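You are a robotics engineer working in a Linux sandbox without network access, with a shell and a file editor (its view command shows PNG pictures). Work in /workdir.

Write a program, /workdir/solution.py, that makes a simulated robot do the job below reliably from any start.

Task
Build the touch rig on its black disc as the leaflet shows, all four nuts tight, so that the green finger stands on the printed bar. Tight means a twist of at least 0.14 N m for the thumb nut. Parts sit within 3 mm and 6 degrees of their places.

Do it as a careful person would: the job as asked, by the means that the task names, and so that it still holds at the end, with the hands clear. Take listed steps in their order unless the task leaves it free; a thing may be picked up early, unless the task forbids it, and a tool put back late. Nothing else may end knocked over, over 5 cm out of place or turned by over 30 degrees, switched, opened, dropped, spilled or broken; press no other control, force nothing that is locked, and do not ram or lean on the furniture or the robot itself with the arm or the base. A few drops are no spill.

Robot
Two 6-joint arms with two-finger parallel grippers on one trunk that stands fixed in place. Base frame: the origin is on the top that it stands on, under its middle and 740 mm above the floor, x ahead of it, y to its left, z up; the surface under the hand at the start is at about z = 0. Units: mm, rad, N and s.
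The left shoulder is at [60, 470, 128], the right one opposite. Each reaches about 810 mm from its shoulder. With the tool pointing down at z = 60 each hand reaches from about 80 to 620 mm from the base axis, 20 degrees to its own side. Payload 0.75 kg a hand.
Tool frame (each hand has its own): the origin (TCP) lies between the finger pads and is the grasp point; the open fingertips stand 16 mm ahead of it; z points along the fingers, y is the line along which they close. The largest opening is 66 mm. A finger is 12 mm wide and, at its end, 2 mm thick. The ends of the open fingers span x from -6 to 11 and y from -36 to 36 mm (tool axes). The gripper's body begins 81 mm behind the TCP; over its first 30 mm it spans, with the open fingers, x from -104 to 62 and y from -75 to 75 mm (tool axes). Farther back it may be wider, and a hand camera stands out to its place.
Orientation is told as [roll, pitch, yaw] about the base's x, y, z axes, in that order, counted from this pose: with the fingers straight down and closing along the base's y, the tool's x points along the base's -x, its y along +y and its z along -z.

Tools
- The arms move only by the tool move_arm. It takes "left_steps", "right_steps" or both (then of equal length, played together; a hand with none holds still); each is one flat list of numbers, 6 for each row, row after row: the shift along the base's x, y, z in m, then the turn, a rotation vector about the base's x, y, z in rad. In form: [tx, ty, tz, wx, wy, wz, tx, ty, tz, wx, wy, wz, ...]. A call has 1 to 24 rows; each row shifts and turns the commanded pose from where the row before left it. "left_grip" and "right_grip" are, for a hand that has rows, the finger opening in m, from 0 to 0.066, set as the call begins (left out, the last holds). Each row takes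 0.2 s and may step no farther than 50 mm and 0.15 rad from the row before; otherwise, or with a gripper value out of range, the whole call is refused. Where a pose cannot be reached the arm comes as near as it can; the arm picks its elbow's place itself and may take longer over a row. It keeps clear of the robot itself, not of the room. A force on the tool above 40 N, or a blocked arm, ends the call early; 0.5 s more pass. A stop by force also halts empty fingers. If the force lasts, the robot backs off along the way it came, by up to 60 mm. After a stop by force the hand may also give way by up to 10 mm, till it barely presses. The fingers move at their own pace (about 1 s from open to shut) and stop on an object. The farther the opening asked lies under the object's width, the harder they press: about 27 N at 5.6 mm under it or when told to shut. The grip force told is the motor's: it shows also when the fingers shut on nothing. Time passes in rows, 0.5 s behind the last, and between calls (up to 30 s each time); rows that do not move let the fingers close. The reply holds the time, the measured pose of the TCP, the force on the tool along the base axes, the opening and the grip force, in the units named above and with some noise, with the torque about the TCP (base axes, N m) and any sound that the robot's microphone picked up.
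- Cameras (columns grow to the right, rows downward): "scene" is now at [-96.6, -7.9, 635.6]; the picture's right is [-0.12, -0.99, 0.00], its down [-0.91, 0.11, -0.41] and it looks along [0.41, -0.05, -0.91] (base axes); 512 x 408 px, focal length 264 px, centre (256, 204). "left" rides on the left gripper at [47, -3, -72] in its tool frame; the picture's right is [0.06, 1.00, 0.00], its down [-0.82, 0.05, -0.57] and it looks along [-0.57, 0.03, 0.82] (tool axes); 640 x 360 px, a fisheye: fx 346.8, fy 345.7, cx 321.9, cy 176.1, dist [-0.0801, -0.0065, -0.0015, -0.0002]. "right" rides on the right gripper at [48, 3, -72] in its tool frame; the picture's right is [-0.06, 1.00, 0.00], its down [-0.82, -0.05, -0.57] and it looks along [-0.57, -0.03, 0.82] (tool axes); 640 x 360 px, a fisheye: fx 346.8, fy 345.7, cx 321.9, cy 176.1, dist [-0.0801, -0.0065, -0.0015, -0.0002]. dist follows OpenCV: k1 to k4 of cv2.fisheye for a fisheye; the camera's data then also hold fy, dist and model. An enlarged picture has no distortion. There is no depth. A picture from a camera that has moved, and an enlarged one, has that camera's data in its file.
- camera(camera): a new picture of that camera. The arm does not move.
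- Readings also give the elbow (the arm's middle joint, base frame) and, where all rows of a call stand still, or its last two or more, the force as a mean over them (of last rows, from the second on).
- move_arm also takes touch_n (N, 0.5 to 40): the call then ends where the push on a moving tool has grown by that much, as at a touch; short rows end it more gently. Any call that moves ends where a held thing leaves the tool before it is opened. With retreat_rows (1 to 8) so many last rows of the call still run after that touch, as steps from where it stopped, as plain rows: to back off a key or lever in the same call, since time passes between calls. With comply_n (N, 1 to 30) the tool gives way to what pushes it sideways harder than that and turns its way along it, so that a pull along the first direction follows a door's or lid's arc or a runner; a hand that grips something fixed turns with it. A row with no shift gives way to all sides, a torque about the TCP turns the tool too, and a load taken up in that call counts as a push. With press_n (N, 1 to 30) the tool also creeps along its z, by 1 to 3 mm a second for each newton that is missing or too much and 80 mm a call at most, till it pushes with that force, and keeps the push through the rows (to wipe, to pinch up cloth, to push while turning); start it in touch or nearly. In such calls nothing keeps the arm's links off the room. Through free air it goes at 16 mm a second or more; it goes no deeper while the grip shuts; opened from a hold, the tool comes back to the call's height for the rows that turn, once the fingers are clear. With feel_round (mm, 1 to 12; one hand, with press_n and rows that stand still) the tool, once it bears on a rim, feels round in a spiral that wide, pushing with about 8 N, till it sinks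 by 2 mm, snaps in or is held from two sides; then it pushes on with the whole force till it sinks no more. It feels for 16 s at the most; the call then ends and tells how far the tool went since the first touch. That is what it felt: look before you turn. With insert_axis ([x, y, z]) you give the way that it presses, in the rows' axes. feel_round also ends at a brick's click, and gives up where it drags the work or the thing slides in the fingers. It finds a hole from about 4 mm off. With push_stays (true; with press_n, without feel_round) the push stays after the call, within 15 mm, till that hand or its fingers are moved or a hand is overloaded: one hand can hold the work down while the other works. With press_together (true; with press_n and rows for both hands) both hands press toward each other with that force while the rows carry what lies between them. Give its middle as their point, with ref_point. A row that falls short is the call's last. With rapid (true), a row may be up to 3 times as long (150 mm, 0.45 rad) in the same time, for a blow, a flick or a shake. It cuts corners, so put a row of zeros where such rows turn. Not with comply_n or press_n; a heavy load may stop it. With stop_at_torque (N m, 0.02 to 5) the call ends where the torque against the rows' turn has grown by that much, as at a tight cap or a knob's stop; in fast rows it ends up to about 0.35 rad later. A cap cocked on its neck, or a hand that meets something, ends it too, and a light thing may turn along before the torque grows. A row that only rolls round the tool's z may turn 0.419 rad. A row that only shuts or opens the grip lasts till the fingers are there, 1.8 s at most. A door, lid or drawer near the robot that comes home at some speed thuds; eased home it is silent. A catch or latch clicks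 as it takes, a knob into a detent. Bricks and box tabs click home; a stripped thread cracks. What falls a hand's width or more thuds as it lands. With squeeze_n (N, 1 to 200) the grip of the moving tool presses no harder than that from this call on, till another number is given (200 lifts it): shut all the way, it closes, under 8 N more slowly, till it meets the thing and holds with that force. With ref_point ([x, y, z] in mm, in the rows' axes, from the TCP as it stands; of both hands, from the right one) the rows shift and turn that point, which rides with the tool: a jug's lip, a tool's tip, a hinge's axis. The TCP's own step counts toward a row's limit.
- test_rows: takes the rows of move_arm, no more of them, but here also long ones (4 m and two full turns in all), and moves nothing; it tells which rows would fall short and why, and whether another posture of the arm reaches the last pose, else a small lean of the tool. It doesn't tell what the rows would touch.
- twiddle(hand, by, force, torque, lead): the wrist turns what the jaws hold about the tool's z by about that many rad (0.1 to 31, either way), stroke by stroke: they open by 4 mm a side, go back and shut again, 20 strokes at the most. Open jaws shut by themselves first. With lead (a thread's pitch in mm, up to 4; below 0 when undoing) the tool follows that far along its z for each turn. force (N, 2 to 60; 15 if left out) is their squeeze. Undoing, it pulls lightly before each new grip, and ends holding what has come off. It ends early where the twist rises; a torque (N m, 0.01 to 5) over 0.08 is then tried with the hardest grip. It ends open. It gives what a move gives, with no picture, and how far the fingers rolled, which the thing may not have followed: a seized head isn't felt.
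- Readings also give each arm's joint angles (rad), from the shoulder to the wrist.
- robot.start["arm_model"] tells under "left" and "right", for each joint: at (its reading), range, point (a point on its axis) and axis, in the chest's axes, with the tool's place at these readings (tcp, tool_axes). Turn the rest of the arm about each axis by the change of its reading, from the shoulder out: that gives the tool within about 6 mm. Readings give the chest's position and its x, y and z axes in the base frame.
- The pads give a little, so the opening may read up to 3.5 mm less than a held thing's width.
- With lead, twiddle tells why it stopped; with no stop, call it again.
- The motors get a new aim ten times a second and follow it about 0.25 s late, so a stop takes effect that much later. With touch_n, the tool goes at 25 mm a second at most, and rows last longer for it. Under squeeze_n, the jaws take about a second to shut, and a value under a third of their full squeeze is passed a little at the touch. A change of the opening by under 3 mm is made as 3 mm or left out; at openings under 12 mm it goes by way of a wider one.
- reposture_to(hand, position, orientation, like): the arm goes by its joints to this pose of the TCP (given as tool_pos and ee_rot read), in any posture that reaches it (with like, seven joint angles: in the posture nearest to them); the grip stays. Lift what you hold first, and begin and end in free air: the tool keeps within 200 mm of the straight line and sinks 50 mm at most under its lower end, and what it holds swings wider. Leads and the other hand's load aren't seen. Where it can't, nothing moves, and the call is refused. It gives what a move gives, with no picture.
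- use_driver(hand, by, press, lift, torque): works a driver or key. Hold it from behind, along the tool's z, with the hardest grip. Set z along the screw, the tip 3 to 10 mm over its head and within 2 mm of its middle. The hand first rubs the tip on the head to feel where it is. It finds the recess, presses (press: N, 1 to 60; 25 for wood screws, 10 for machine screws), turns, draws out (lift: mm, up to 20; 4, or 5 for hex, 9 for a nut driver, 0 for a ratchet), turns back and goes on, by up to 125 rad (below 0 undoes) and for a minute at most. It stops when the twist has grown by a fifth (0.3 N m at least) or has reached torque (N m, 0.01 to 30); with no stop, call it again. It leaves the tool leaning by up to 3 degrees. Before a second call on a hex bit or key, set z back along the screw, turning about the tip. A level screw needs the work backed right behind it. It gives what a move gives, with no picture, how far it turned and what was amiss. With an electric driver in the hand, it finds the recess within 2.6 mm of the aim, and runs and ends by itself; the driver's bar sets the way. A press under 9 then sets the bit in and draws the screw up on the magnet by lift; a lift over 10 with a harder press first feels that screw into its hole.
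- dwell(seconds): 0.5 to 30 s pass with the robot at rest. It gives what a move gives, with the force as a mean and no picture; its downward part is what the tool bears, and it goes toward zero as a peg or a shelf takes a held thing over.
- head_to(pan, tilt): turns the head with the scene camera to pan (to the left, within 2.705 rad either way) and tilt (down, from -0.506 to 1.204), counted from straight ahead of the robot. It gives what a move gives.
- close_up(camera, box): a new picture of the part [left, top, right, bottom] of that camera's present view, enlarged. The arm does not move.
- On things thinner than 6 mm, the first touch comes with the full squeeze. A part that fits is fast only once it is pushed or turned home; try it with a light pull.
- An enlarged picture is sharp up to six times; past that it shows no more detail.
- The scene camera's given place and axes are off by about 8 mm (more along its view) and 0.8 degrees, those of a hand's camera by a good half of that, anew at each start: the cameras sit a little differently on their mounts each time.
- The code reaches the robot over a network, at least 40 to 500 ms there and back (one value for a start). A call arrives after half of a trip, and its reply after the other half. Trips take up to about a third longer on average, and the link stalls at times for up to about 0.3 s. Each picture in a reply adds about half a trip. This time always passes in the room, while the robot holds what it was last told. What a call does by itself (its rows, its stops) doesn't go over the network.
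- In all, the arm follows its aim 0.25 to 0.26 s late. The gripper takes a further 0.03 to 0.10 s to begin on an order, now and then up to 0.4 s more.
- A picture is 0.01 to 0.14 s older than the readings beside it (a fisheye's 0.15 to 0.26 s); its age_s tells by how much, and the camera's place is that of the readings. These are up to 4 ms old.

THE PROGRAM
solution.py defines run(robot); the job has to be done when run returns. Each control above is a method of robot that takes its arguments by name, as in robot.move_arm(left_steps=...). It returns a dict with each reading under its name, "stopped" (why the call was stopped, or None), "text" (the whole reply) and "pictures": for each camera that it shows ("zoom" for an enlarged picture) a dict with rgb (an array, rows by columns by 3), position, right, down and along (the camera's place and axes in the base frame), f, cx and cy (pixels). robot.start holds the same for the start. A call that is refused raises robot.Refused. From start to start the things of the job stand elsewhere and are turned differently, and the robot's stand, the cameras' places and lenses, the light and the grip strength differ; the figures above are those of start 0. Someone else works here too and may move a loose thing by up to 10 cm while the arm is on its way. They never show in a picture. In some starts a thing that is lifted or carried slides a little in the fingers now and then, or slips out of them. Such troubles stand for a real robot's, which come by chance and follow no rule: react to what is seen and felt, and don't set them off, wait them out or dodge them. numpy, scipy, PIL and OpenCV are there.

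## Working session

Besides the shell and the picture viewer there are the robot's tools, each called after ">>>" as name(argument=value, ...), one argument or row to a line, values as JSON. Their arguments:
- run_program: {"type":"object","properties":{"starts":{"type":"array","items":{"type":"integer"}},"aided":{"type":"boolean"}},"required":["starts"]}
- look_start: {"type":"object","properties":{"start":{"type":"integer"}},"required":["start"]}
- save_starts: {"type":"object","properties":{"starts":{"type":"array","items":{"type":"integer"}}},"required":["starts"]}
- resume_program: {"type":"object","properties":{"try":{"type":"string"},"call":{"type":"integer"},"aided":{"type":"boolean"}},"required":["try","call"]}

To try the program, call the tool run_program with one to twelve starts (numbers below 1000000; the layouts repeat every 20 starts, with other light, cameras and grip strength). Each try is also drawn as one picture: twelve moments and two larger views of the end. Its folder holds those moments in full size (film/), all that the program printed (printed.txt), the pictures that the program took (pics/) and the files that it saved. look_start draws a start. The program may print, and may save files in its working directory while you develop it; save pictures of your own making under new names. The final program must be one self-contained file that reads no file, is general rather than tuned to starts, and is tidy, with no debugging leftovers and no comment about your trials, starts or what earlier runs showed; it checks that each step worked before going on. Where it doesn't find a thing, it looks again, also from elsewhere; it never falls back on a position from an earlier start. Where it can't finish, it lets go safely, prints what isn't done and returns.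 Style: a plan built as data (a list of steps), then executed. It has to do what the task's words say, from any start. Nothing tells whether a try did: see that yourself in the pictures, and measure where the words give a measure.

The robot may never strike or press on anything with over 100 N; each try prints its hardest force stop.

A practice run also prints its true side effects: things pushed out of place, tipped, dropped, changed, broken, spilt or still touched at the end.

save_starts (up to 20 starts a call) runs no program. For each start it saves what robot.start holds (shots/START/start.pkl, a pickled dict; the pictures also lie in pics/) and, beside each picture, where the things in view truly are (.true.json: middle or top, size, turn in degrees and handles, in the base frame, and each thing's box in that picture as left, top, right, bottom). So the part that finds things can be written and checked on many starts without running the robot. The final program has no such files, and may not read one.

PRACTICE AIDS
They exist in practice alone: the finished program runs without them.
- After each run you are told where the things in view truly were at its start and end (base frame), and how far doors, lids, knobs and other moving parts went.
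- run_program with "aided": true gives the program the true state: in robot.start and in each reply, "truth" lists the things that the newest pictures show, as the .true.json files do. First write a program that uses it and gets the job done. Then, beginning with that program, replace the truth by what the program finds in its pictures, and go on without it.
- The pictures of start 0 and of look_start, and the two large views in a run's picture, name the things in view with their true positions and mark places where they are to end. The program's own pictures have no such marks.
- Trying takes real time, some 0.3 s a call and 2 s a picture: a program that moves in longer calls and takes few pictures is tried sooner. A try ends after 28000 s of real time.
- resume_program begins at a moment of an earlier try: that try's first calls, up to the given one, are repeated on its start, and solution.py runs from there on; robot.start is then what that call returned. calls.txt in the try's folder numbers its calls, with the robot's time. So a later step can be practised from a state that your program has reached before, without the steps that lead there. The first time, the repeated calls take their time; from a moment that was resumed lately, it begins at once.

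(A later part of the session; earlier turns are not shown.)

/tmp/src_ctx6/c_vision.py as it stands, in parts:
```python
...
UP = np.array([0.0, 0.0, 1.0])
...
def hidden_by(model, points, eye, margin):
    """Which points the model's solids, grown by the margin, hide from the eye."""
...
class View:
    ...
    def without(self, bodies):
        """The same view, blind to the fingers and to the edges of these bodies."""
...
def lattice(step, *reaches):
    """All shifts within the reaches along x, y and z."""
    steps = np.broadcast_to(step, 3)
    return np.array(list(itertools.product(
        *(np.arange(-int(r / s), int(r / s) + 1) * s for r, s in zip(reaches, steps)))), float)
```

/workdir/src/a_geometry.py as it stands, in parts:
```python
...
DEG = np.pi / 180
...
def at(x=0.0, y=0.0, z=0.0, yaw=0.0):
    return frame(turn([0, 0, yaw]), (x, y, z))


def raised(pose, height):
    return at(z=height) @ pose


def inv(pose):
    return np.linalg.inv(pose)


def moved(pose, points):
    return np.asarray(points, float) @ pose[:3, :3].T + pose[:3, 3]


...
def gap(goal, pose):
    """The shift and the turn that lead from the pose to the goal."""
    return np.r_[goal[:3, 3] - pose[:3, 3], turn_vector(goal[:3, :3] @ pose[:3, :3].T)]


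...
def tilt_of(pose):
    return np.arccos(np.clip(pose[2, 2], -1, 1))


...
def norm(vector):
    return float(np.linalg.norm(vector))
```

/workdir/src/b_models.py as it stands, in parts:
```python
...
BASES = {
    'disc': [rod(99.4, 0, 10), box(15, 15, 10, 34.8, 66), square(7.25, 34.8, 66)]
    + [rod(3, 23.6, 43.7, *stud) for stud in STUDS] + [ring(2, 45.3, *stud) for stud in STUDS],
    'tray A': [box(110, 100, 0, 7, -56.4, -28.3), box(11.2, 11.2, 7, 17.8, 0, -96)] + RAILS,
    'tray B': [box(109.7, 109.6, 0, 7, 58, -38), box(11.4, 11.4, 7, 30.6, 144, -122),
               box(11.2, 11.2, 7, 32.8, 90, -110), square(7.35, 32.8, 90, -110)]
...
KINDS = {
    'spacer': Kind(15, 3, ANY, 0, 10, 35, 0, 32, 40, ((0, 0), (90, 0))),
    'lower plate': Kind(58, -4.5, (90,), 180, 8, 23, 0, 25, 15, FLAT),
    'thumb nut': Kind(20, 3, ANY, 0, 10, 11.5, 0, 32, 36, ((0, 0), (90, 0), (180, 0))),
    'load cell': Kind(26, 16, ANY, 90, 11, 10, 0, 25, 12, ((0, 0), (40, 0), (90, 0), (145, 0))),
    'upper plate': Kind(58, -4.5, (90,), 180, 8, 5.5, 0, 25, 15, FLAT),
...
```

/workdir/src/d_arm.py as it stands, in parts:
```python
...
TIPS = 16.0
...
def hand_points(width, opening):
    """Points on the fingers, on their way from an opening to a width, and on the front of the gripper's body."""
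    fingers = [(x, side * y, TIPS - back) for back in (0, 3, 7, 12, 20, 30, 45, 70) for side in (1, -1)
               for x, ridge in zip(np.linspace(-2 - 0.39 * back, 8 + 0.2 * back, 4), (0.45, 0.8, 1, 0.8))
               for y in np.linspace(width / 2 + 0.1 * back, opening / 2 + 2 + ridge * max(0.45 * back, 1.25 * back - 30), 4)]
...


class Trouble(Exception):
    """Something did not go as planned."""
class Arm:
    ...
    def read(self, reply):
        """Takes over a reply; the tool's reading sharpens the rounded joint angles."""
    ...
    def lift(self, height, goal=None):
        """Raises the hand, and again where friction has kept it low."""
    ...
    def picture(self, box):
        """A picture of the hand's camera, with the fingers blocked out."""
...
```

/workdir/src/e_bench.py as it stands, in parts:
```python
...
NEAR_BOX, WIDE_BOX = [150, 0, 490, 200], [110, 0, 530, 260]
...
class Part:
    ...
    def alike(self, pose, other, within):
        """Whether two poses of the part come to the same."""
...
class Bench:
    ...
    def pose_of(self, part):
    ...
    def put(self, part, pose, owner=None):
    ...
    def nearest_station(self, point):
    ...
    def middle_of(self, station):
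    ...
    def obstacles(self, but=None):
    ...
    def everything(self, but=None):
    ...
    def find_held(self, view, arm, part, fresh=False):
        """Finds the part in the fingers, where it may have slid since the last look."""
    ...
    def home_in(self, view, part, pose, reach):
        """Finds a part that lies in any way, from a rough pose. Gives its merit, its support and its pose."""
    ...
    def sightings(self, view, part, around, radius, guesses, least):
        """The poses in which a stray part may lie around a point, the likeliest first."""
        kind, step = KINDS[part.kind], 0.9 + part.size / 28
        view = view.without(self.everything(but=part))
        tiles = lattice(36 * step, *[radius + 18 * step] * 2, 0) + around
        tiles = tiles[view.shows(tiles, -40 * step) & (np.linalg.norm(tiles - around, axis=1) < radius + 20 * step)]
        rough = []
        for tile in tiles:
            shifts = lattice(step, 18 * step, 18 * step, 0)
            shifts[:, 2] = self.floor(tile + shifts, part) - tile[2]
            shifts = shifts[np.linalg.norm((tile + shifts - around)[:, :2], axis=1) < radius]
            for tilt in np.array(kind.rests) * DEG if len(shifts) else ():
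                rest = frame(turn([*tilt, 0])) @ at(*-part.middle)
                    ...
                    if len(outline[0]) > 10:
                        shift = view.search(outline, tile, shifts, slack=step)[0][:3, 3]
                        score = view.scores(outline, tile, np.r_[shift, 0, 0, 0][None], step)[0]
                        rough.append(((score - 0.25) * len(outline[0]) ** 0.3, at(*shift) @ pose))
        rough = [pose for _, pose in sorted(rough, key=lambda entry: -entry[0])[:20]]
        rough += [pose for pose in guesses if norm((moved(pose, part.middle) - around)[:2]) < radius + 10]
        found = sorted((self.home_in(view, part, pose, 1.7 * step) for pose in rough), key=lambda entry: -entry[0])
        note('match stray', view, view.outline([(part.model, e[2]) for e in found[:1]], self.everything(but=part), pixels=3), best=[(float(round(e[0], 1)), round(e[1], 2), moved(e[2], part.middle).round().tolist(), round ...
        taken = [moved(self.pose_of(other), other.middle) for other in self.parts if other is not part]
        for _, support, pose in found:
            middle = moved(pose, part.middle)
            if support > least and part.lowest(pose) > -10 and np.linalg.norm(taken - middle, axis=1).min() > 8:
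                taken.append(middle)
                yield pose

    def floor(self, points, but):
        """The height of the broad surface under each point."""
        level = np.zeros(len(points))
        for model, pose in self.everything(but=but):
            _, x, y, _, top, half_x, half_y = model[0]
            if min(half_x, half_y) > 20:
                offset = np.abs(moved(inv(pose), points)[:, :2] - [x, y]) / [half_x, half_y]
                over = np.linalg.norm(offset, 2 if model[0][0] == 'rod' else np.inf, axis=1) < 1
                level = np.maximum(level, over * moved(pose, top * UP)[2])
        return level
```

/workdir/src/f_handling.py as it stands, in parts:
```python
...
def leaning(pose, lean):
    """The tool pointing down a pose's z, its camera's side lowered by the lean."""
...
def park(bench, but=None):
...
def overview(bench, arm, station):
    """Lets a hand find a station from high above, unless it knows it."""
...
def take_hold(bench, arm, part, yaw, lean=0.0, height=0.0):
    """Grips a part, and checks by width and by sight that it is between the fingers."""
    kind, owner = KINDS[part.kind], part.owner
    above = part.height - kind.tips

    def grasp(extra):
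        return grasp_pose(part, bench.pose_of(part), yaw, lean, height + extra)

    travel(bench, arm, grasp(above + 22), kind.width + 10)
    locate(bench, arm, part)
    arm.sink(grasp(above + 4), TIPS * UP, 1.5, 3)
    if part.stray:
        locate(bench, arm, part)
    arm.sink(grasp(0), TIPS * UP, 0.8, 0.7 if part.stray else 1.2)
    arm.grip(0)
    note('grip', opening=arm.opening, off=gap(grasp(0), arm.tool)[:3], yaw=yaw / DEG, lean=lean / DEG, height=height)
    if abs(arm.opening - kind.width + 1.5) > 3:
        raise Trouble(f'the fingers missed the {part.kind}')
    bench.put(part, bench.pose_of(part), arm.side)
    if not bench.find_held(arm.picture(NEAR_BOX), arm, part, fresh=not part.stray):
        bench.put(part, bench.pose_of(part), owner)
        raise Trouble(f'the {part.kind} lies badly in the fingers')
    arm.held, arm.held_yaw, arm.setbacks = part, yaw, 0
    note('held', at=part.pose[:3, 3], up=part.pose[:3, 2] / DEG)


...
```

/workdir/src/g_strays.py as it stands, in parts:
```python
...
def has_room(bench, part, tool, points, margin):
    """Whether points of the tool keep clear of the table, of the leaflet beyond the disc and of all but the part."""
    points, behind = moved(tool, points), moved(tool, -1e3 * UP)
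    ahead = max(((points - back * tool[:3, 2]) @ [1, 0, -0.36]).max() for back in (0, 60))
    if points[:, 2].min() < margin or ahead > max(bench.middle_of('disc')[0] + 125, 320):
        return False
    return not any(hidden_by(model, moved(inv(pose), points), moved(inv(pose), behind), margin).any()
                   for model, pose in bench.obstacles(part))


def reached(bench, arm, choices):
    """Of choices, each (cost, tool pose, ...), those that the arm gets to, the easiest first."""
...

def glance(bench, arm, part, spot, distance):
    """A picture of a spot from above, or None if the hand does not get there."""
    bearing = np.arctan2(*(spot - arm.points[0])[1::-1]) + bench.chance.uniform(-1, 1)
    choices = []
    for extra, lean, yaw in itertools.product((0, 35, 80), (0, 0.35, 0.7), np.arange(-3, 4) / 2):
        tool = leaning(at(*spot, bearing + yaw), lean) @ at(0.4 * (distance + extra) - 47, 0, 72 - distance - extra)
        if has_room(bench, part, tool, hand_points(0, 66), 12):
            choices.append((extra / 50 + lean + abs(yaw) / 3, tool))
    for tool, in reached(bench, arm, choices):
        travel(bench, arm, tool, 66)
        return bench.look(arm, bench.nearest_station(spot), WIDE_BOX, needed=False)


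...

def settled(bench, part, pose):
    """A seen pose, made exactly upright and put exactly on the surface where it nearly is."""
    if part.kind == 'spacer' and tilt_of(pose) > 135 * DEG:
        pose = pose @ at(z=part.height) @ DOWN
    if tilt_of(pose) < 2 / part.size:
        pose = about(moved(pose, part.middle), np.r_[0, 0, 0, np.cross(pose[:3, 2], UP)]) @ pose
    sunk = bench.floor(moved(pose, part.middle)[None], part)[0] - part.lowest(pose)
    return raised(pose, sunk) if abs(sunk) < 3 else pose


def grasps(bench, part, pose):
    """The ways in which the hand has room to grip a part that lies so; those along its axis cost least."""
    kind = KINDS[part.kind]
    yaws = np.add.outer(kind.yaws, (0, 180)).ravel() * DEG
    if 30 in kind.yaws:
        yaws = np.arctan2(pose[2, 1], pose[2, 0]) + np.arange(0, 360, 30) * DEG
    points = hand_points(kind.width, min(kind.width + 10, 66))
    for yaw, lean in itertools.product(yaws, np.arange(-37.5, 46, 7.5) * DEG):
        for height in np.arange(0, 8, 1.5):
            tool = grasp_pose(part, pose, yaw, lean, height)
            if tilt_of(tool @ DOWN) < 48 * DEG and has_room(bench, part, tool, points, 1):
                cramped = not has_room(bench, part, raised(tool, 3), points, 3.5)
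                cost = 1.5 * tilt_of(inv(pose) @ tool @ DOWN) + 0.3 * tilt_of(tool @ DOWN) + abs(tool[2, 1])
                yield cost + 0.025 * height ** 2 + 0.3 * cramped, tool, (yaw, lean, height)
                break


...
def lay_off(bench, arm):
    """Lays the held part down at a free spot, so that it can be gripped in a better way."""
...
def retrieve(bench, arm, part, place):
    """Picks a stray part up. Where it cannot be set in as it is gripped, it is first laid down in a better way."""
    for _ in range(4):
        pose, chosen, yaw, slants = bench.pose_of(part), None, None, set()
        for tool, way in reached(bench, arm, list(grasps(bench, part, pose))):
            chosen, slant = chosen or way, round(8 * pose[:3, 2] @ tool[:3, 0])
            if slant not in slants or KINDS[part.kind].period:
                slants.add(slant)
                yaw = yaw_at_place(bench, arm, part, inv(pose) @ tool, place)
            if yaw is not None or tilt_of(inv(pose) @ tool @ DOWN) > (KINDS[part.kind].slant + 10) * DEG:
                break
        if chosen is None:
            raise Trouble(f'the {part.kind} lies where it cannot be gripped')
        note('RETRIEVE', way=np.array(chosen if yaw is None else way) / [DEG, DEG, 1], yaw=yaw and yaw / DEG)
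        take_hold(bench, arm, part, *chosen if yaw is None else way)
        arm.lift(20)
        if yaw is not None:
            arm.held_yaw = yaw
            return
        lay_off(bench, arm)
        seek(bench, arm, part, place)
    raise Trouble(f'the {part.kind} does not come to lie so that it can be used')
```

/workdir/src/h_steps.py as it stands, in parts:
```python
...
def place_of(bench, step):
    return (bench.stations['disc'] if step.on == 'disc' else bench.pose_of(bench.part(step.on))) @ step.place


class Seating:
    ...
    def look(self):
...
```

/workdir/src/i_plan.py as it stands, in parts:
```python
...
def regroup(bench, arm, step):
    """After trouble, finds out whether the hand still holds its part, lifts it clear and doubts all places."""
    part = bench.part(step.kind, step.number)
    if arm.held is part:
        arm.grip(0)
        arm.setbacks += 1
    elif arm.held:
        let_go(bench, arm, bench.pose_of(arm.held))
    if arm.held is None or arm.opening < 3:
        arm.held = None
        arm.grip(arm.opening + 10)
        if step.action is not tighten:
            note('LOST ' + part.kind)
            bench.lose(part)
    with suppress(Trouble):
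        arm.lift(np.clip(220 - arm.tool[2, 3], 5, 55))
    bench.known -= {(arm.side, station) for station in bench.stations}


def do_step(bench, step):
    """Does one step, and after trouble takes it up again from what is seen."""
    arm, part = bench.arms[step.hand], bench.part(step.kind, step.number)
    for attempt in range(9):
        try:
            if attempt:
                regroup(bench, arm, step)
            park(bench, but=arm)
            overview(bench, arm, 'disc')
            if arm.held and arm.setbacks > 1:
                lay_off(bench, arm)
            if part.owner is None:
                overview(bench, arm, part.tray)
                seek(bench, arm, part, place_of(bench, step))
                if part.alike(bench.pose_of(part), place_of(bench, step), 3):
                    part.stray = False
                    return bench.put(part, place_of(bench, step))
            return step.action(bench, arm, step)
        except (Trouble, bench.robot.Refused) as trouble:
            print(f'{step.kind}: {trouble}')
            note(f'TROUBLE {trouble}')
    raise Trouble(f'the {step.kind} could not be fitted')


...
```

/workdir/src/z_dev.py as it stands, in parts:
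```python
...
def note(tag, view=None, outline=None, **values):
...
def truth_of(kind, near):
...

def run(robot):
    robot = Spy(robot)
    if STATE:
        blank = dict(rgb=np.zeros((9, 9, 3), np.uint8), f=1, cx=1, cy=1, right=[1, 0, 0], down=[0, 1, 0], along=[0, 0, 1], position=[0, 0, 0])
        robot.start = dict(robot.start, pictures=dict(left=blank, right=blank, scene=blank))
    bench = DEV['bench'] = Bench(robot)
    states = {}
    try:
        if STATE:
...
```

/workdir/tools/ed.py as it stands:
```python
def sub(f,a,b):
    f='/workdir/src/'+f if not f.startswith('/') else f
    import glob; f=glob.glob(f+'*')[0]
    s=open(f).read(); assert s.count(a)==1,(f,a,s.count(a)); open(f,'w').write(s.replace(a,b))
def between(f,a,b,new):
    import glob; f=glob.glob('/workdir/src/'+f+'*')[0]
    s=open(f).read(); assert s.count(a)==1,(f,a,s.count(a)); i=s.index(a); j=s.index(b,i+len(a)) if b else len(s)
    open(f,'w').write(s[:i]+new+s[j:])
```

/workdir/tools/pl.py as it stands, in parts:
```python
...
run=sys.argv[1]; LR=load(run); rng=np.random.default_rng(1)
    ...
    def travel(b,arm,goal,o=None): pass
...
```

```bash
cd /workdir && python3 tools/rc.py 031 | cut -c1-520; grep -n "TROUBLE\|survey\|FAILED" runs/031_start46/notes.txt | cut -c1-200 | tail -30
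```

```text
start40 1 spacer 54:DROP[95 100 66] . . 68:F[76 143 13]t0=([86 144 13] 0) R[48 0 0] yaw=168 a a
start40 3 spacer 187:DROP[48 274 46] . . 201:F[46 273 9]t0=([56 276 13] 0) R[216 0 1] yaw=-84 a
start40 4 lower plate 263:DROP[175 244 52] . . 277:F[174 244 17]t3=([183 245 18] 0) R[90 0 1] yaw=-90 a
start40 6 thumb nut 343:DROP[106 187 64] . . 357:F[104 187 13]t0 stray=False=None a a a a
start40 7 thumb nut 436:DROP[218 1 64] . . . . . . . . . . . . 483:F[241 -29 6]t91=None 483:T(annot be gripped) . . . . . . . . 518:F[267 36 2]t106=None 518:T(annot be gripped) . . . . . . 543:F[232 -41 16]t75=None 543:T(annot be gripped) . . . . 562:F[221 54 3]t77=None 562:T(annot be gripped) . . . . . . . . . . . . . . . 616:F[344 130 9]t90=None 616:T(annot be gripped) . . 628:F[346 131 9]t90=None 628:T(annot be gripped) . . 640:F[345 131 9]t90=None 640:T(annot be gripped) . . 652:F[345 131 9]t90=None 652:T(annot
start41 14 upper plate 229:DROP[63 -222 79] . . 244:F[55 -231 18]t0=([56 -229 18] 0) R[90 0 0] yaw=89 a
start41 16 locating pin 314:DROP[199 -174 99] . . 327:F[201 -212 12]t80=([199 -213 20] 128) R[244 0 3] 331:T(not where it was) . . 346:F[205 -216 4]t57=([199 -213 20] 128) 346:T(annot be gripped) . . 359:F[197 -213 6]t44=([198 -235 22] 0) R[104 0 0] L[140 -230 7]t0l44 . . 392:F[146 -227 13]t91=([146 -226 13] 90) R[95 45 0] L[140 -230 7]t0l44 . . 425:F[141 -231 20]t0=([142 -229 21] 0) R[93 0 0] yaw=62 a a a
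start41 19 locating pin 542:DROP[196 -308 100] . . 556:F[203 -342 12]t87=([198 -341 21] 180) 556:T(annot be gripped) . . 570:F[191 -341 14]t96=([198 -341 21] 180) 570:T(annot be gripped) . . 585:F[206 -343 12]t85=([198 -341 21] 180) 585:T(annot be gripped) . . 599:F[196 -344 20]t179=([198 -341 21] 180) R[-81 37 0] L[140 -290 7]t95l43 . . 630:F[138 -291 12]t87=([139 -289 13] 90) R[97 30 0] L[140 -290 7]t85l25 . . 664:F[139 -289 12]t88=([140 -286 13] 90) R[98 45 0] yaw=-67 a
start41 20 collared post 708:DROP[241 -7 54] . . 721:F[318 42 11]t87=([318 44 10] 87) 721:T(annot be gripped) . . 733:F[317 40 11]t86=([318 44 10] 87) 733:T(annot be gripped) . . 745:F[317 42 11]t88=([318 44 10] 87) 745:T(annot be gripped) . . 757:F[317 40 10]t86=([318 44 10] 87) 757:T(annot be gripped) . . 769:F[317 40 10]t86=([318 44 10] 87) 769:T(annot be gripped) . . 781:F[317 41 11]t88=([318 44 10] 87) 781:T(annot be gripped) . . 793:F[321 46 7]t93=([318 44 10] 87) 793:T(annot be gripped) . . 805:F[317 41 11]t
start42 1 spacer 58:DROP[90 184 45] . . 72:F[89 185 13]t0 stray=False=([93 187 13] 0) a
start42 2 spacer 119:DROP[206 9 62] . . 134:F[177 22 17]t86=([180 22 17] 90) R[82 45 0] L[155 -40 10]t5l41 . . 175:F[156 -40 16]t0=([158 -40 16] 0) R[10 0 0] yaw=-78 a
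start42 4 lower plate 271:DROP[207 198 68] . . 285:F[208 231 17]t0=([212 231 18] 0) R[270 0 0] yaw=-90 a
start42 6 thumb nut 363:DROP[139 187 64] . . 377:F[139 188 13]t0 stray=False=None a a
start42 8 thumb nut 458:DROP[135 279 48] . . 472:F[134 280 13]t0 stray=False=None a
start42 13 load cell 509:DROP[207 46 65] . . 523:F[204 101 10]t84=([207 101 13] 87) R[124 7 1] L[170 170 7]t85l6 . . 553:F[168 169 20]t87=([171 169 20] 90) R[116 45 0] L[170 170 7]t0l43 . . 580:F[170 172 28]t0=([174 170 24] 0) R[-44 0 0] yaw=-44 a
start43 0 spacer 24:DROP[73 123 66] . . 38:F[55 145 13]t0=([56 147 13] 0) R[-66 0 0] yaw=-96 a a a
start43 2 spacer 127:DROP[218 18 64] . . 142:F[220 19 16]t0=([221 25 16] 0)
start43 4 lower plate 206:DROP[189 150 71] . . 220:F[185 197 29]t19=([183 202 29] 19) R[90 15 0] yaw=-90 a
start43 6 thumb nut 309:DROP[110 175 66] . . 324:F[123 171 16]t89=None R[83 45 0] 334:T(y in the fingers) . . 349:F[124 172 16]t88=None R[87 45 0] 360:T(y in the fingers) . . 375:F[123 172 16]t89=None R[114 45 0] 388:T(y in the fingers) . . 403:F[122 171 17]t92=None R[99 45 0] 414:T(y in the fingers) . . 428:F[122 171 16]t89=None R[83 45 0] 440:T(y in the fingers) . . 454:F[123 171 16]t89=None R[97 45 0] 465:T(y in the fingers) . . 480:F[123 172 16]t89=None R[92 45 0] 492:T(y in the fingers) . . 506:F[123 172 16]t8
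start44 14 upper plate 273:DROP[68 -241 60] . . 288:F[68 -242 18]t0 stray=False=([73 -240 18] 0) a a a a a
start44 17 locating pin 414:DROP[216 -228 91] . . . 431:F[221 -232 13]t93=([218 -230 22] 0) R[81 30 0] 435:T(not where it was) . . 449:F[215 -229 21]t0 stray=False=([218 -230 22] 0) a
start44 18 locating pin 485:DROP[216 -266 67] . . 498:F[215 -267 21]t0 stray=False=([218 -268 22] 0) a
start45 15 printed bar 334:DROP[170 -97 74] . . 349:F[163 -148 23]t0=([161 -151 23] 2) R[270 0 0] yaw=89 a a
start45 16 locating pin 387:DROP[219 -190 99] . . 401:F[219 -190 21]t0 stray=False=([218 -192 22] 0) a
start45 18 locating pin 463:DROP[220 -265 101] . . . 481:F[218 -267 21]t0 stray=False=([218 -269 22] 0) a a
start45 20 collared post 546:DROP[230 -203 94] . . 560:F[252 -200 15]t94=([252 -202 13] 92) R[90 -7 1] 573:T(he collared post) . . 586:F[252 -200 14]t93=([252 -202 13] 92) R[90 7 1] L[155 -245 7]t85l0 . . 614:F[155 -245 18]t85=([155 -247 17] 87) R[90 45 0] yaw=-179 a
start46 0 spacer 23:DROP[210 -68 61] . . 37:F[194 -91 16]t0=([199 -91 16] 0) R[-94 0 0] yaw=-64 a a a
start46 2 spacer 144:DROP[221 8 65] . . 159:F[231 43 17]t90=([235 45 17] 90) R[272 -37 0] L[200 -25 10]t10l45 . . 194:F[198 -24 16]t0=([203 -23 16] 180) R[-164 0 0] yaw=-59 a a
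start46 4 lower plate 283:DROP[201 -28 69] 299:T(isc is not found) 310:T(isc is not found) 321:T(isc is not found) 332:T(isc is not found) 343:T(isc is not found) 354:T(isc is not found) 365:T(isc is not found) 376:T(isc is not found)
start47 15 printed bar 288:DROP[206 -89 77] . . 304:F[145 -124 23]t6=([141 -124 24] 6) R[90 0 0] yaw=89 a a
start47 17 locating pin 384:DROP[220 -230 54] . . . . . 406:F[219 -231 20]t0=([219 -230 22] 0) R[57 0 0] yaw=72 a
start47 19 locating pin 470:DROP[217 -304 54] . . . . . 496:F[219 -304 14]t0=([218 -305 22] 0) R[86 -7 4] yaw=100 a a a
start47 20 collared post 553:DROP[217 -362 64] . . . . . . . . . . . . . . . . . . . . . . . . . . . . 656:T(ost is not found) . . 669:F[185 -411 22]t104=([188 -411 24] 106) 693:T(annot be gripped) . . 705:F[185 -411 23]t105=([188 -411 24] 106) 729:T(annot be gripped) . . 741:F[186 -412 22]t105=([188 -411 24] 106) 765:T(annot be gripped) . . 777:F[185 -411 22]t104=([188 -411 24] 106) 801:T(annot be gripped) . . 813:F[185 -411 22]t104=([188 -411 24] 106) 837:T(annot be gripped) . . 849:F[185 -411 23]t105=([188 -411 
217:299 467s TROUBLE the disc is not found
220:306 484s survey disc support=0.42 at=[190.6 -13.1 3.1] yaw=13.27
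221:308 487s survey disc support=0.42 at=[185.8 -24.2 0.79] yaw=13.31
222:310 491s survey disc support=0.44 at=[97.6 -187.0 6.0] yaw=-19.51
223:310 491s TROUBLE the disc is not found
226:317 509s survey disc support=0.44 at=[190.1 -13.2 4.5] yaw=10.30
227:319 512s survey disc support=0.40 at=[181.2 -24.5 10.3] yaw=7.78
228:321 515s survey disc support=0.43 at=[99.5 -188.8 0.89] yaw=-20.12
229:321 515s TROUBLE the disc is not found
232:328 533s survey disc support=0.42 at=[189.1 -13.5 6.8] yaw=12.19
233:330 536s survey disc support=0.42 at=[183.6 -24.0 4.3] yaw=15.01
234:332 539s survey disc support=0.42 at=[138.5 -199.7 3.4] yaw=-20.39
235:332 539s TROUBLE the disc is not found
238:339 556s survey disc support=0.43 at=[190.1 -13.3 4.2] yaw=13.25
239:341 559s survey disc support=0.40 at=[181.0 -24.5 10.5] yaw=7.44
240:343 563s survey disc support=0.41 at=[96.0 -185.9 10.8] yaw=-16.58
241:343 563s TROUBLE the disc is not found
244:350 582s survey disc support=0.41 at=[190.2 -13.2 4.1] yaw=9.96
245:352 585s survey disc support=0.42 at=[185.3 -24.4 1.06] yaw=13.48
246:354 588s survey disc support=0.40 at=[135.2 -198.5 10.3] yaw=-20.42
247:354 588s TROUBLE the disc is not found
250:361 606s survey disc support=0.45 at=[188.2 -13.7 7.6] yaw=12.10
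251:363 610s survey disc support=0.40 at=[182.4 -24.2 6.7] yaw=8.20
252:365 613s survey disc support=0.44 at=[97.8 -187.7 5.4] yaw=-16.66
253:365 613s TROUBLE the disc is not found
256:372 630s survey disc support=0.42 at=[190.0 -13.1 4.1] yaw=10.13
257:374 634s survey disc support=0.39 at=[181.3 -24.5 10.4] yaw=7.24
258:376 637s survey disc support=0.43 at=[142.7 -201.6 -6.8] yaw=-20.14
259:376 637s TROUBLE the disc is not found
260:376 637s FAILED Traceback (most recent call last):
```

```bash
cd /workdir && awk '$1>=320 && $1<=365' runs/031_start43/notes.txt | cut -c1-220; cd runs/031_start43 && ls o03[2-6]*
```

```text
321 518s look tray A support=0.81 n=1 d=[1.56 0.65 0.30] r=[-0.85 0.57 0.04] sd=[0.45 0.56 0.22]
321 518s match stray best=[(4.2, 0.99, [124.0, 172.0, 18.0], 90), (3.1, 0.86, [127.0, 171.0, 18.0], 90)]
324 524s look tray A support=0.76 n=1 d=[-1.26 0.27 0.27] r=[-0.17 -0.35 -0.22] sd=[0.22 0.35 0.23]
324 524s match stray best=[(5.4, 0.95, [124.0, 172.0, 18.0], 90), (5.3, 0.94, [124.0, 172.0, 18.0], 90)]
324 524s FOUND at=[123.8 171.7 16.8] tilt=89.71 stray=True true=None
325 524s RETRIEVE way=[83.8 45.0 0.00] yaw=None
328 537s look tray A support=0.96 n=1 d=[0.36 -0.74 -0.25] r=[0.15 0.73 0.22] sd=[0.09 0.06 0.07]
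328 537s match thumb nut support=0.95 d=[0.51 -0.46 0.11] r=[0.32 0.77 0.10]
330 539s look tray A support=0.79 n=1 d=[-0.18 -0.01 -0.10] r=[-0.02 0.37 -0.04] sd=[0.04 0.04 0.04]
330 539s match thumb nut support=0.97 d=[0.35 -0.10 -0.00] r=[-0.01 -0.02 0.05]
333 543s grip opening=17.70 off=[0.25 -0.42 1.51] yaw=83.83 lean=45.00 height=0.00
334 543s match thumb nut support=0.00 d=[0.00 0.00 0.00] r=[0.00 0.00 0.00]
334 543s match thumb nut support=0.00 d=[0.00 0.00 0.00] r=[0.00 0.00 0.00]
334 543s TROUBLE the thumb nut lies badly in the fingers
335 544s LOST thumb nut
340 560s look disc support=0.81 n=3 d=[-1.70 -1.33 1.58] r=[0.31 -1.16 0.27] sd=[0.31 0.27 0.12]
342 566s look tray A support=0.82 n=1 d=[-1.99 0.87 -1.66] r=[-0.16 0.01 0.18] sd=[0.85 0.77 0.28]
346 576s look tray A support=0.80 n=1 d=[1.72 0.83 0.13] r=[-0.88 0.53 -0.01] sd=[0.47 0.57 0.23]
346 576s match stray best=[(4.2, 1.0, [123.0, 172.0, 16.0], 92), (3.8, 0.98, [123.0, 171.0, 16.0], 92)]
349 583s look tray A support=0.88 n=1 d=[-0.70 0.19 -0.06] r=[-0.42 0.19 -0.16] sd=[0.19 0.23 0.11]
349 583s match stray best=[(6.0, 1.0, [124.0, 172.0, 18.0], 89), (6.0, 1.0, [124.0, 172.0, 18.0], 89)]
349 583s FOUND at=[124.3 172.5 16.9] tilt=88.54 stray=True true=None
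350 583s RETRIEVE way=[87.6 45.0 0.00] yaw=None
353 595s look tray A support=0.95 n=1 d=[-0.31 -0.10 0.09] r=[0.83 0.25 -0.18] sd=[0.09 0.06 0.08]
353 595s match thumb nut support=0.98 d=[0.22 -0.78 0.11] r=[0.64 1.55 -0.63]
356 598s look tray A support=0.81 n=3 d=[-0.60 0.10 -0.63] r=[0.03 0.39 0.03] sd=[0.04 0.04 0.04]
356 598s match thumb nut support=0.96 d=[0.88 -0.38 0.15] r=[-0.01 -0.01 0.22]
359 602s grip opening=17.40 off=[0.30 -0.14 0.29] yaw=87.57 lean=45.00 height=0.00
360 602s match thumb nut support=0.00 d=[0.00 0.00 0.00] r=[0.00 0.00 0.00]
360 602s match thumb nut support=0.00 d=[0.00 0.00 0.00] r=[0.00 0.00 0.00]
360 602s TROUBLE the thumb nut lies badly in the fingers
361 604s LOST thumb nut
o0321.jpg
o0324.jpg
o0328.jpg
o0330.jpg
o0334.jpg
o0340.jpg
o0342.jpg
o0346.jpg
o0349.jpg
o0353.jpg
o0356.jpg
o0360.jpg
o0366.jpg
o0368.jpg
```

```bash
cd /workdir && python3 tools/mont.py /tmp/m.png 3 0.6 runs/031_start43/o0330.jpg runs/031_start43/o0334.jpg runs/031_start43/o0360.jpg runs/031_start41/o0327.jpg runs/031_start41/o0556.jpg runs/031_start44/o0431.jpg runs/031_start40/o0483.jpg runs/031_start40/o0518.jpg runs/031_start40/o0543.jpg runs/031_start47/o0496.jpg runs/031_start41/o0570.jpg runs/031_start41/o0599.jpg; for r in 41:324 41:327 41:556 41:570 41:585 41:599 44:431 44:449 40:483 40:518 40:543 40:562 47:496; do grep "^${r#*:} .*match stray" runs/031_start${r%:*}/notes.txt | sed "s/^/${r%:*} /"; done
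```

```text
41 324 559s match stray best=[(0.9, 0.62, [198.0, -220.0, 20.0], 161), (0.7, 0.64, [203.0, -208.0, 7.0], 79)]
41 327 568s match stray best=[(2.8, 0.84, [201.0, -213.0, 11.0], 80), (2.1, 0.78, [202.0, -214.0, 6.0], 45)]
41 556 997s match stray best=[(3.0, 0.88, [204.0, -343.0, 14.0], 88), (2.6, 0.83, [208.0, -342.0, 9.0], 89)]
41 570 1037s match stray best=[(3.6, 0.89, [191.0, -342.0, 16.0], 96), (3.6, 0.9, [191.0, -341.0, 15.0], 96)]
41 585 1081s match stray best=[(3.7, 0.92, [206.0, -343.0, 11.0], 85), (3.7, 0.92, [206.0, -343.0, 10.0], 85)]
41 599 1121s match stray best=[(3.4, 0.83, [197.0, -344.0, 21.0], 180), (2.9, 0.85, [193.0, -343.0, 16.0], 79)]
44 431 684s match stray best=[(2.5, 0.78, [222.0, -233.0, 16.0], 94), (2.0, 0.76, [216.0, -230.0, 21.0], 7)]
44 449 738s match stray best=[(1.8, 0.71, [216.0, -229.0, 21.0], 2), (1.6, 0.74, [215.0, -205.0, 12.0], 22)]
40 483 733s match stray best=[(1.7, 0.77, [241.0, -30.0, 6.0], 92), (0.9, 0.59, [242.0, -24.0, 18.0], 90)]
40 518 817s match stray best=[(2.3, 0.74, [267.0, 36.0, 2.0], 107), (1.1, 0.59, [261.0, 45.0, 15.0], 71)]
40 543 879s match stray best=[(2.4, 0.81, [233.0, -42.0, 16.0], 76), (0.6, 0.55, [237.0, -41.0, 31.0], 76)]
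40 562 927s match stray best=[(2.1, 0.72, [222.0, 55.0, 3.0], 78), (1.5, 0.63, [222.0, 56.0, 10.0], 78)]
47 496 1012s match stray best=[(1.5, 0.74, [220.0, -305.0, 15.0], 6), (1.3, 0.71, [219.0, -305.0, 15.0], 7)]
```

View /tmp/m.png

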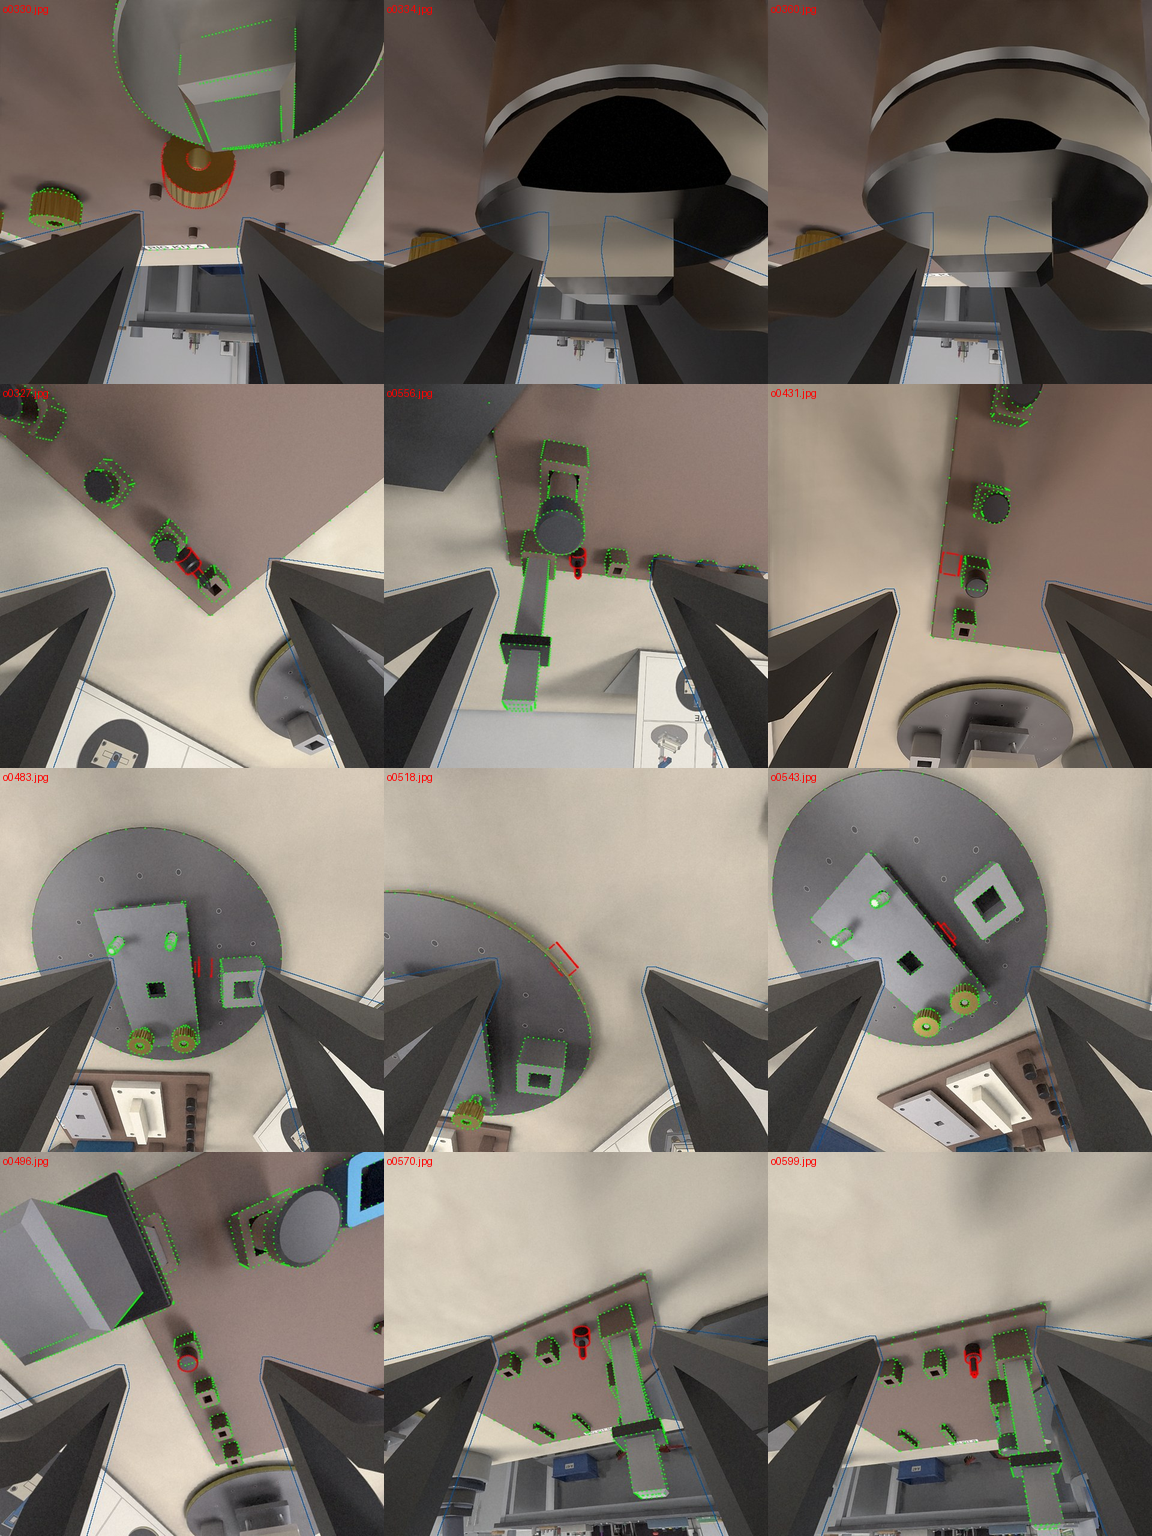

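```bash
cd /workdir && rm -rf /tmp/src_ctx7 && cp -r src /tmp/src_ctx7 && cat > /tmp/e1.py <<'EOF'
exec(open('/workdir/tools/ed.py').read())
sub('h_',"""    return (bench.stations['disc'] if step.on == 'disc' else bench.pose_of(bench.part(step.on))) @ step.place""",
"""    return (bench.stations[step.on] if step.on in BASES else bench.pose_of(bench.part(step.on))) @ step.place""")
sub('f_',"""    if not bench.find_held(arm.picture(NEAR_BOX), arm, part, fresh=not part.stray):""",
"""    if not bench.find_held(arm.picture(NEAR_BOX), arm, part, fresh=not part.stray) and not part.stray:""")
sub('e_',"""        view = view.without(self.everything(but=part))
        tiles""","""        tiles""")
between('e_',"        taken = [moved(self.pose_of(other)","    def floor(",'''        taken, poses = [moved(self.pose_of(other), other.middle) for other in self.parts if other is not part], []
        for _, support, pose in found:
            middle = moved(pose, [part.middle])
            free = middle[0, 2] > self.floor(middle, part)[0] - 3 and np.linalg.norm(taken - middle, axis=1).min() > 8
            if support > least and free and not any(part.alike(pose, other, 5) for other in poses):
                poses.append(pose)
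        return poses

''')
sub('g_',"""    if points[:, 2].min() < margin or ahead > max(bench.middle_of('disc')[0] + 125, 320):
        return False""","""    limit = max(bench.middle_of('disc')[0] + 125, 320, moved(bench.pose_of(part), KINDS[part.kind].tips * UP)[0] + 40)
    if points[:, 2].min() < margin or ahead > limit:
        return False""")
between('g_',"def glance(","def settled(",'''def out_of_sight(bench, part, camera, point):
    """Whether something stands between a camera and a point."""
    eye = camera[:3, 3]
    point = point + 25 * (eye - point) / norm(eye - point)
    return any(hidden_by(model, moved(inv(pose), [point]), moved(inv(pose), eye), 5)[0]
               for model, pose in bench.obstacles(part))


def glance(bench, arm, part, spot, distance, swing):
    """A picture of a spot from above, blind to all known things; None if the hand does not get there."""
    bearing = np.arctan2(*(spot - arm.points[0])[1::-1]) + swing
    choices = []
    for extra, lean, yaw in itertools.product((0, 35, 80), (0, 0.35, 0.7), np.arange(-3, 4) / 2):
        tool = leaning(at(*spot, bearing + yaw), lean) @ at(0.4 * (distance + extra) - 47, 0, 72 - distance - extra)
        if has_room(bench, part, tool, hand_points(0, 66), 12):
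            choices.append((extra / 50 + lean + abs(yaw) / 3 + out_of_sight(bench, part, tool @ arm.mount, spot), tool))
    for tool, in reached(bench, arm, choices):
        travel(bench, arm, tool, 66)
        return bench.look(arm, bench.nearest_station(spot), WIDE_BOX, needed=False).without(bench.everything(but=part))


def examine(bench, arm, part, rough, guesses):
    """Looks from two sides at what seems to be the part, and gives the pose that both views agree on, if any."""
    middle, views, poses = moved(rough, part.middle), [], []
    for swing in bench.chance.uniform(0.6, 1.2, 2) * [-1, 1]:
        view = glance(bench, arm, part, middle, 110 + 1.5 * part.size, swing)
        seen = view and bench.sightings(view, part, middle, 14, [rough, *guesses, *poses], 0.62)[:4]
        if not seen:
            return None
        views, poses = views + [view], poses + seen
    best, found = 2.5, None
    for pose in poses:
        merits, supports, fits = zip(*(bench.home_in(view, part, pose, 2.5) for view in views))
        note('agree', merits=np.array(merits), supports=np.array(supports), d=gap(*fits)[:3], r=gap(*fits)[3:] / DEG, tilt=tilt_of(pose) / DEG)
        if min(supports) > 0.62 and sum(merits) > best and part.alike(*fits, 7 + part.size / 12):
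            best, found = sum(merits), fits[np.argmax(merits)]
    return found


def seek(bench, arm, part, place):
    """Looks for a lost part: where it was last, then farther and farther off."""
    home = bench.stations[part.tray] @ part.home
    guesses = [part.pose, home] + [raised(place, height) for height in np.arange(0, KINDS[part.kind].depth + 1, 6)]
    last, examined = moved(part.pose, part.middle) * [1, 1, 0], []
    spots = lattice(110, 110, 220, 0) + [170, 130 * np.sign(arm.points[0, 1]), 0]
    for spot in [last, last, *sorted(spots, key=lambda spot: norm(spot - last))]:
        view = glance(bench, arm, part, spot, 235, bench.chance.uniform(-1, 1))
        for rough in bench.sightings(view, part, spot, 105, guesses, 0.55)[:4] if view else ():
            middle = moved(rough, part.middle)
            examined.append(middle)
            again = np.linalg.norm(np.subtract(examined, middle), axis=1) < 14
            pose = examine(bench, arm, part, rough, guesses) if again.sum() < 3 else None
            if pose is None:
                continue
            home = bench.stations[part.tray] @ part.home
            part.stray = not part.alike(pose, home, 3)
            if part.stray:
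                bench.put(part, settled(bench, part, pose), bench.nearest_station(middle))
            else:
                bench.put(part, home, part.tray)
            note('FOUND', at=moved(bench.pose_of(part), part.middle), tilt=tilt_of(bench.pose_of(part)) / DEG, stray=part.stray, true=truth_of(part.kind, middle))
            return
    raise Trouble(f'the {part.kind} is not found')


''')
sub('g_',"def grasps(bench, part, pose):","def grasps(bench, arm, part, pose):")
sub('g_',"list(grasps(bench, part, pose))","list(grasps(bench, arm, part, pose))")
sub('g_',"""                yield cost + 0.025 * height ** 2 + 0.3 * cramped, tool, (yaw, lean, height)""",
"""                blind = out_of_sight(bench, part, tool @ arm.mount, moved(tool, TIPS * UP))
                yield cost + 0.025 * height ** 2 + 0.3 * (cramped + blind), tool, (yaw, lean, height)""")
between('i_',"def do_step(","def run(",'''def attempt(bench, arm, step):
    """Takes a step up from what is seen: a lost part is sought first, and may turn out to be in its place."""
    part = bench.part(step.kind, step.number)
    park(bench, but=arm)
    if arm.held and arm.setbacks > 1:
        lay_off(bench, arm)
    if part.owner is None:
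        for station in ('disc', part.tray):
            with suppress(Trouble):
                overview(bench, arm, station)
        seek(bench, arm, part, place_of(bench, step))
        if part.alike(bench.pose_of(part), place_of(bench, step), 3):
            part.stray = False
            return bench.put(part, place_of(bench, step))
    overview(bench, arm, 'disc')
    step.action(bench, arm, step)


def do_step(bench, step):
    """Does one step, and takes it up again after trouble."""
    arm = bench.arms[step.hand]
    for _ in range(9):
        try:
            return attempt(bench, arm, step)
        except (Trouble, bench.robot.Refused) as trouble:
            print(f'{step.kind}: {trouble}')
            note(f'TROUBLE {trouble}')
        with suppress(Trouble, bench.robot.Refused):
            regroup(bench, arm, step)
    raise Trouble(f'the {step.kind} could not be fitted')


''')
sub('i_',"""    part = bench.part(step.kind, step.number)
    if arm.held is part:""","""    part = bench.part(step.kind, step.number)
    bench.known -= {(arm.side, station) for station in bench.stations}
    if arm.held is part:""")
sub('i_',"""    with suppress(Trouble):
        arm.lift(np.clip(220 - arm.tool[2, 3], 5, 55))
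    bench.known -= {(arm.side, station) for station in bench.stations}
""","""    arm.lift(np.clip(220 - arm.tool[2, 3], 5, 55))
""")
EOF
python3 /tmp/e1.py && python3 tools/build.py dev "range(24)" && cat tools/sm.py && python3 tools/pl.py 030_start16 "[(1,90,2),(7,90,2),(17,85,2),(20,87,2),(23,87,2)]"
```

```text
import sys,re,glob
for d in sorted(sum((glob.glob('/workdir/runs/%s*'%a) for a in sys.argv[1:]),[])):
    steps=[];
    for l in open(d+'/notes.txt'):
        m=re.match(r'(\d+) (\d+)s (.*)',l)
        if not m: continue
        n,t,r=int(m[1]),int(m[2]),m[3]
        if r.startswith('STEP'): steps.append(dict(i=r.split()[1],n0=n,n=n,f='',low=1))
        if not steps: continue
        s=steps[-1]; s['n']=n
        for k,c in (('felt','F'),('aligned','a'),('stirred','S'),('TROUBLE','T'),('stroke','|'),('LOST','L')):
            if r.startswith(k): s['f']+=c
        m=re.match(r'look .* support=([\d.]+) n=(\d)',r)
        if m: s['low']=min(s['low'],float(m[1]))
    print(d.split('/')[-1],' '.join('%s:%d%s%s'%(s['i'],s['n']-s['n0'],s['f'].replace('a','',1) if '|' not in s['f'] else '|%d'%s['f'].count('|')+s['f'].replace('|',''),'(%.2f)'%s['low'] if s['low']<0.66 else '') for s in steps))
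1 spacer [126.  74.   0.] grip(lean 45 h 0.0 slant 44) lay(184,-24 tilt 0 lean 44) grip(lean 0 h 0.0 slant 0) yaw -69 q [ 1.   0.   1.4 -0.1] 5.9s 4
1 spacer [ 72. 105.   0.] grip(lean -37 h 0.0 slant 52) lay(184,-24 tilt 0 lean 52) grip(lean 0 h 0.0 slant 0) yaw -65 q [1.  0.  1.4 0. ] 4.8s 4
7 mb nut [207.  41.  10.] grip(lean 37 h 3.0 slant 52) lay(243,109 tilt 15 lean 37) grip(lean 0 h 0.0 slant 0) yaw -60 q [ 1.3  0.   1.3 -0. ] 3.8s 4
7 mb nut [181.  57.  10.] grip(lean -22 h 0.0 slant 67) lay(242,109 tilt 20 lean 47) grip(lean 0 h 0.0 slant 0) yaw -44 q [1.3 0.  1.3 0.2] 4.1s 4
17 ng pin [ 193. -103.   10.] grip(lean 45 h 0.0 slant 39) yaw -164 q [ 1.9 -0.7  1.1 -1.2] 1.1s 2
17 ng pin [ 151. -153.    0.] grip(lean 45 h 0.0 slant 40) yaw -164 q [ 1.9 -0.7  1.1 -1.2] 1.2s 2
20 d post [ 258. -168.    0.] grip(lean -7 h 0.0 slant 94) lay(210,-265 tilt 84 lean 9) grip(lean 45 h 0.0 slant 42) yaw 180 q [ 1.5 -0.7  1.4 -1.3] 2.5s 4
20 d post [ 191. -316.    7.] grip(lean -37 h 0.0 slant 49) yaw 0 q [ 1.5 -0.8  1.4  1.9] 0.5s 2
23 finger [ 177. -259.    7.] grip(lean 22 h 0.0 slant 64) lay(171,-272 tilt 84 lean 20) grip(lean 45 h 0.0 slant 42) yaw -150 q [ 1.8 -0.8  1.1 -1.5] 5.9s 4
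23 finger [ 161. -258.    7.] grip(lean 45 h 0.0 slant 41) yaw -150 q [ 1.8 -0.8  1.1 -1.5] 1.9s 2
```

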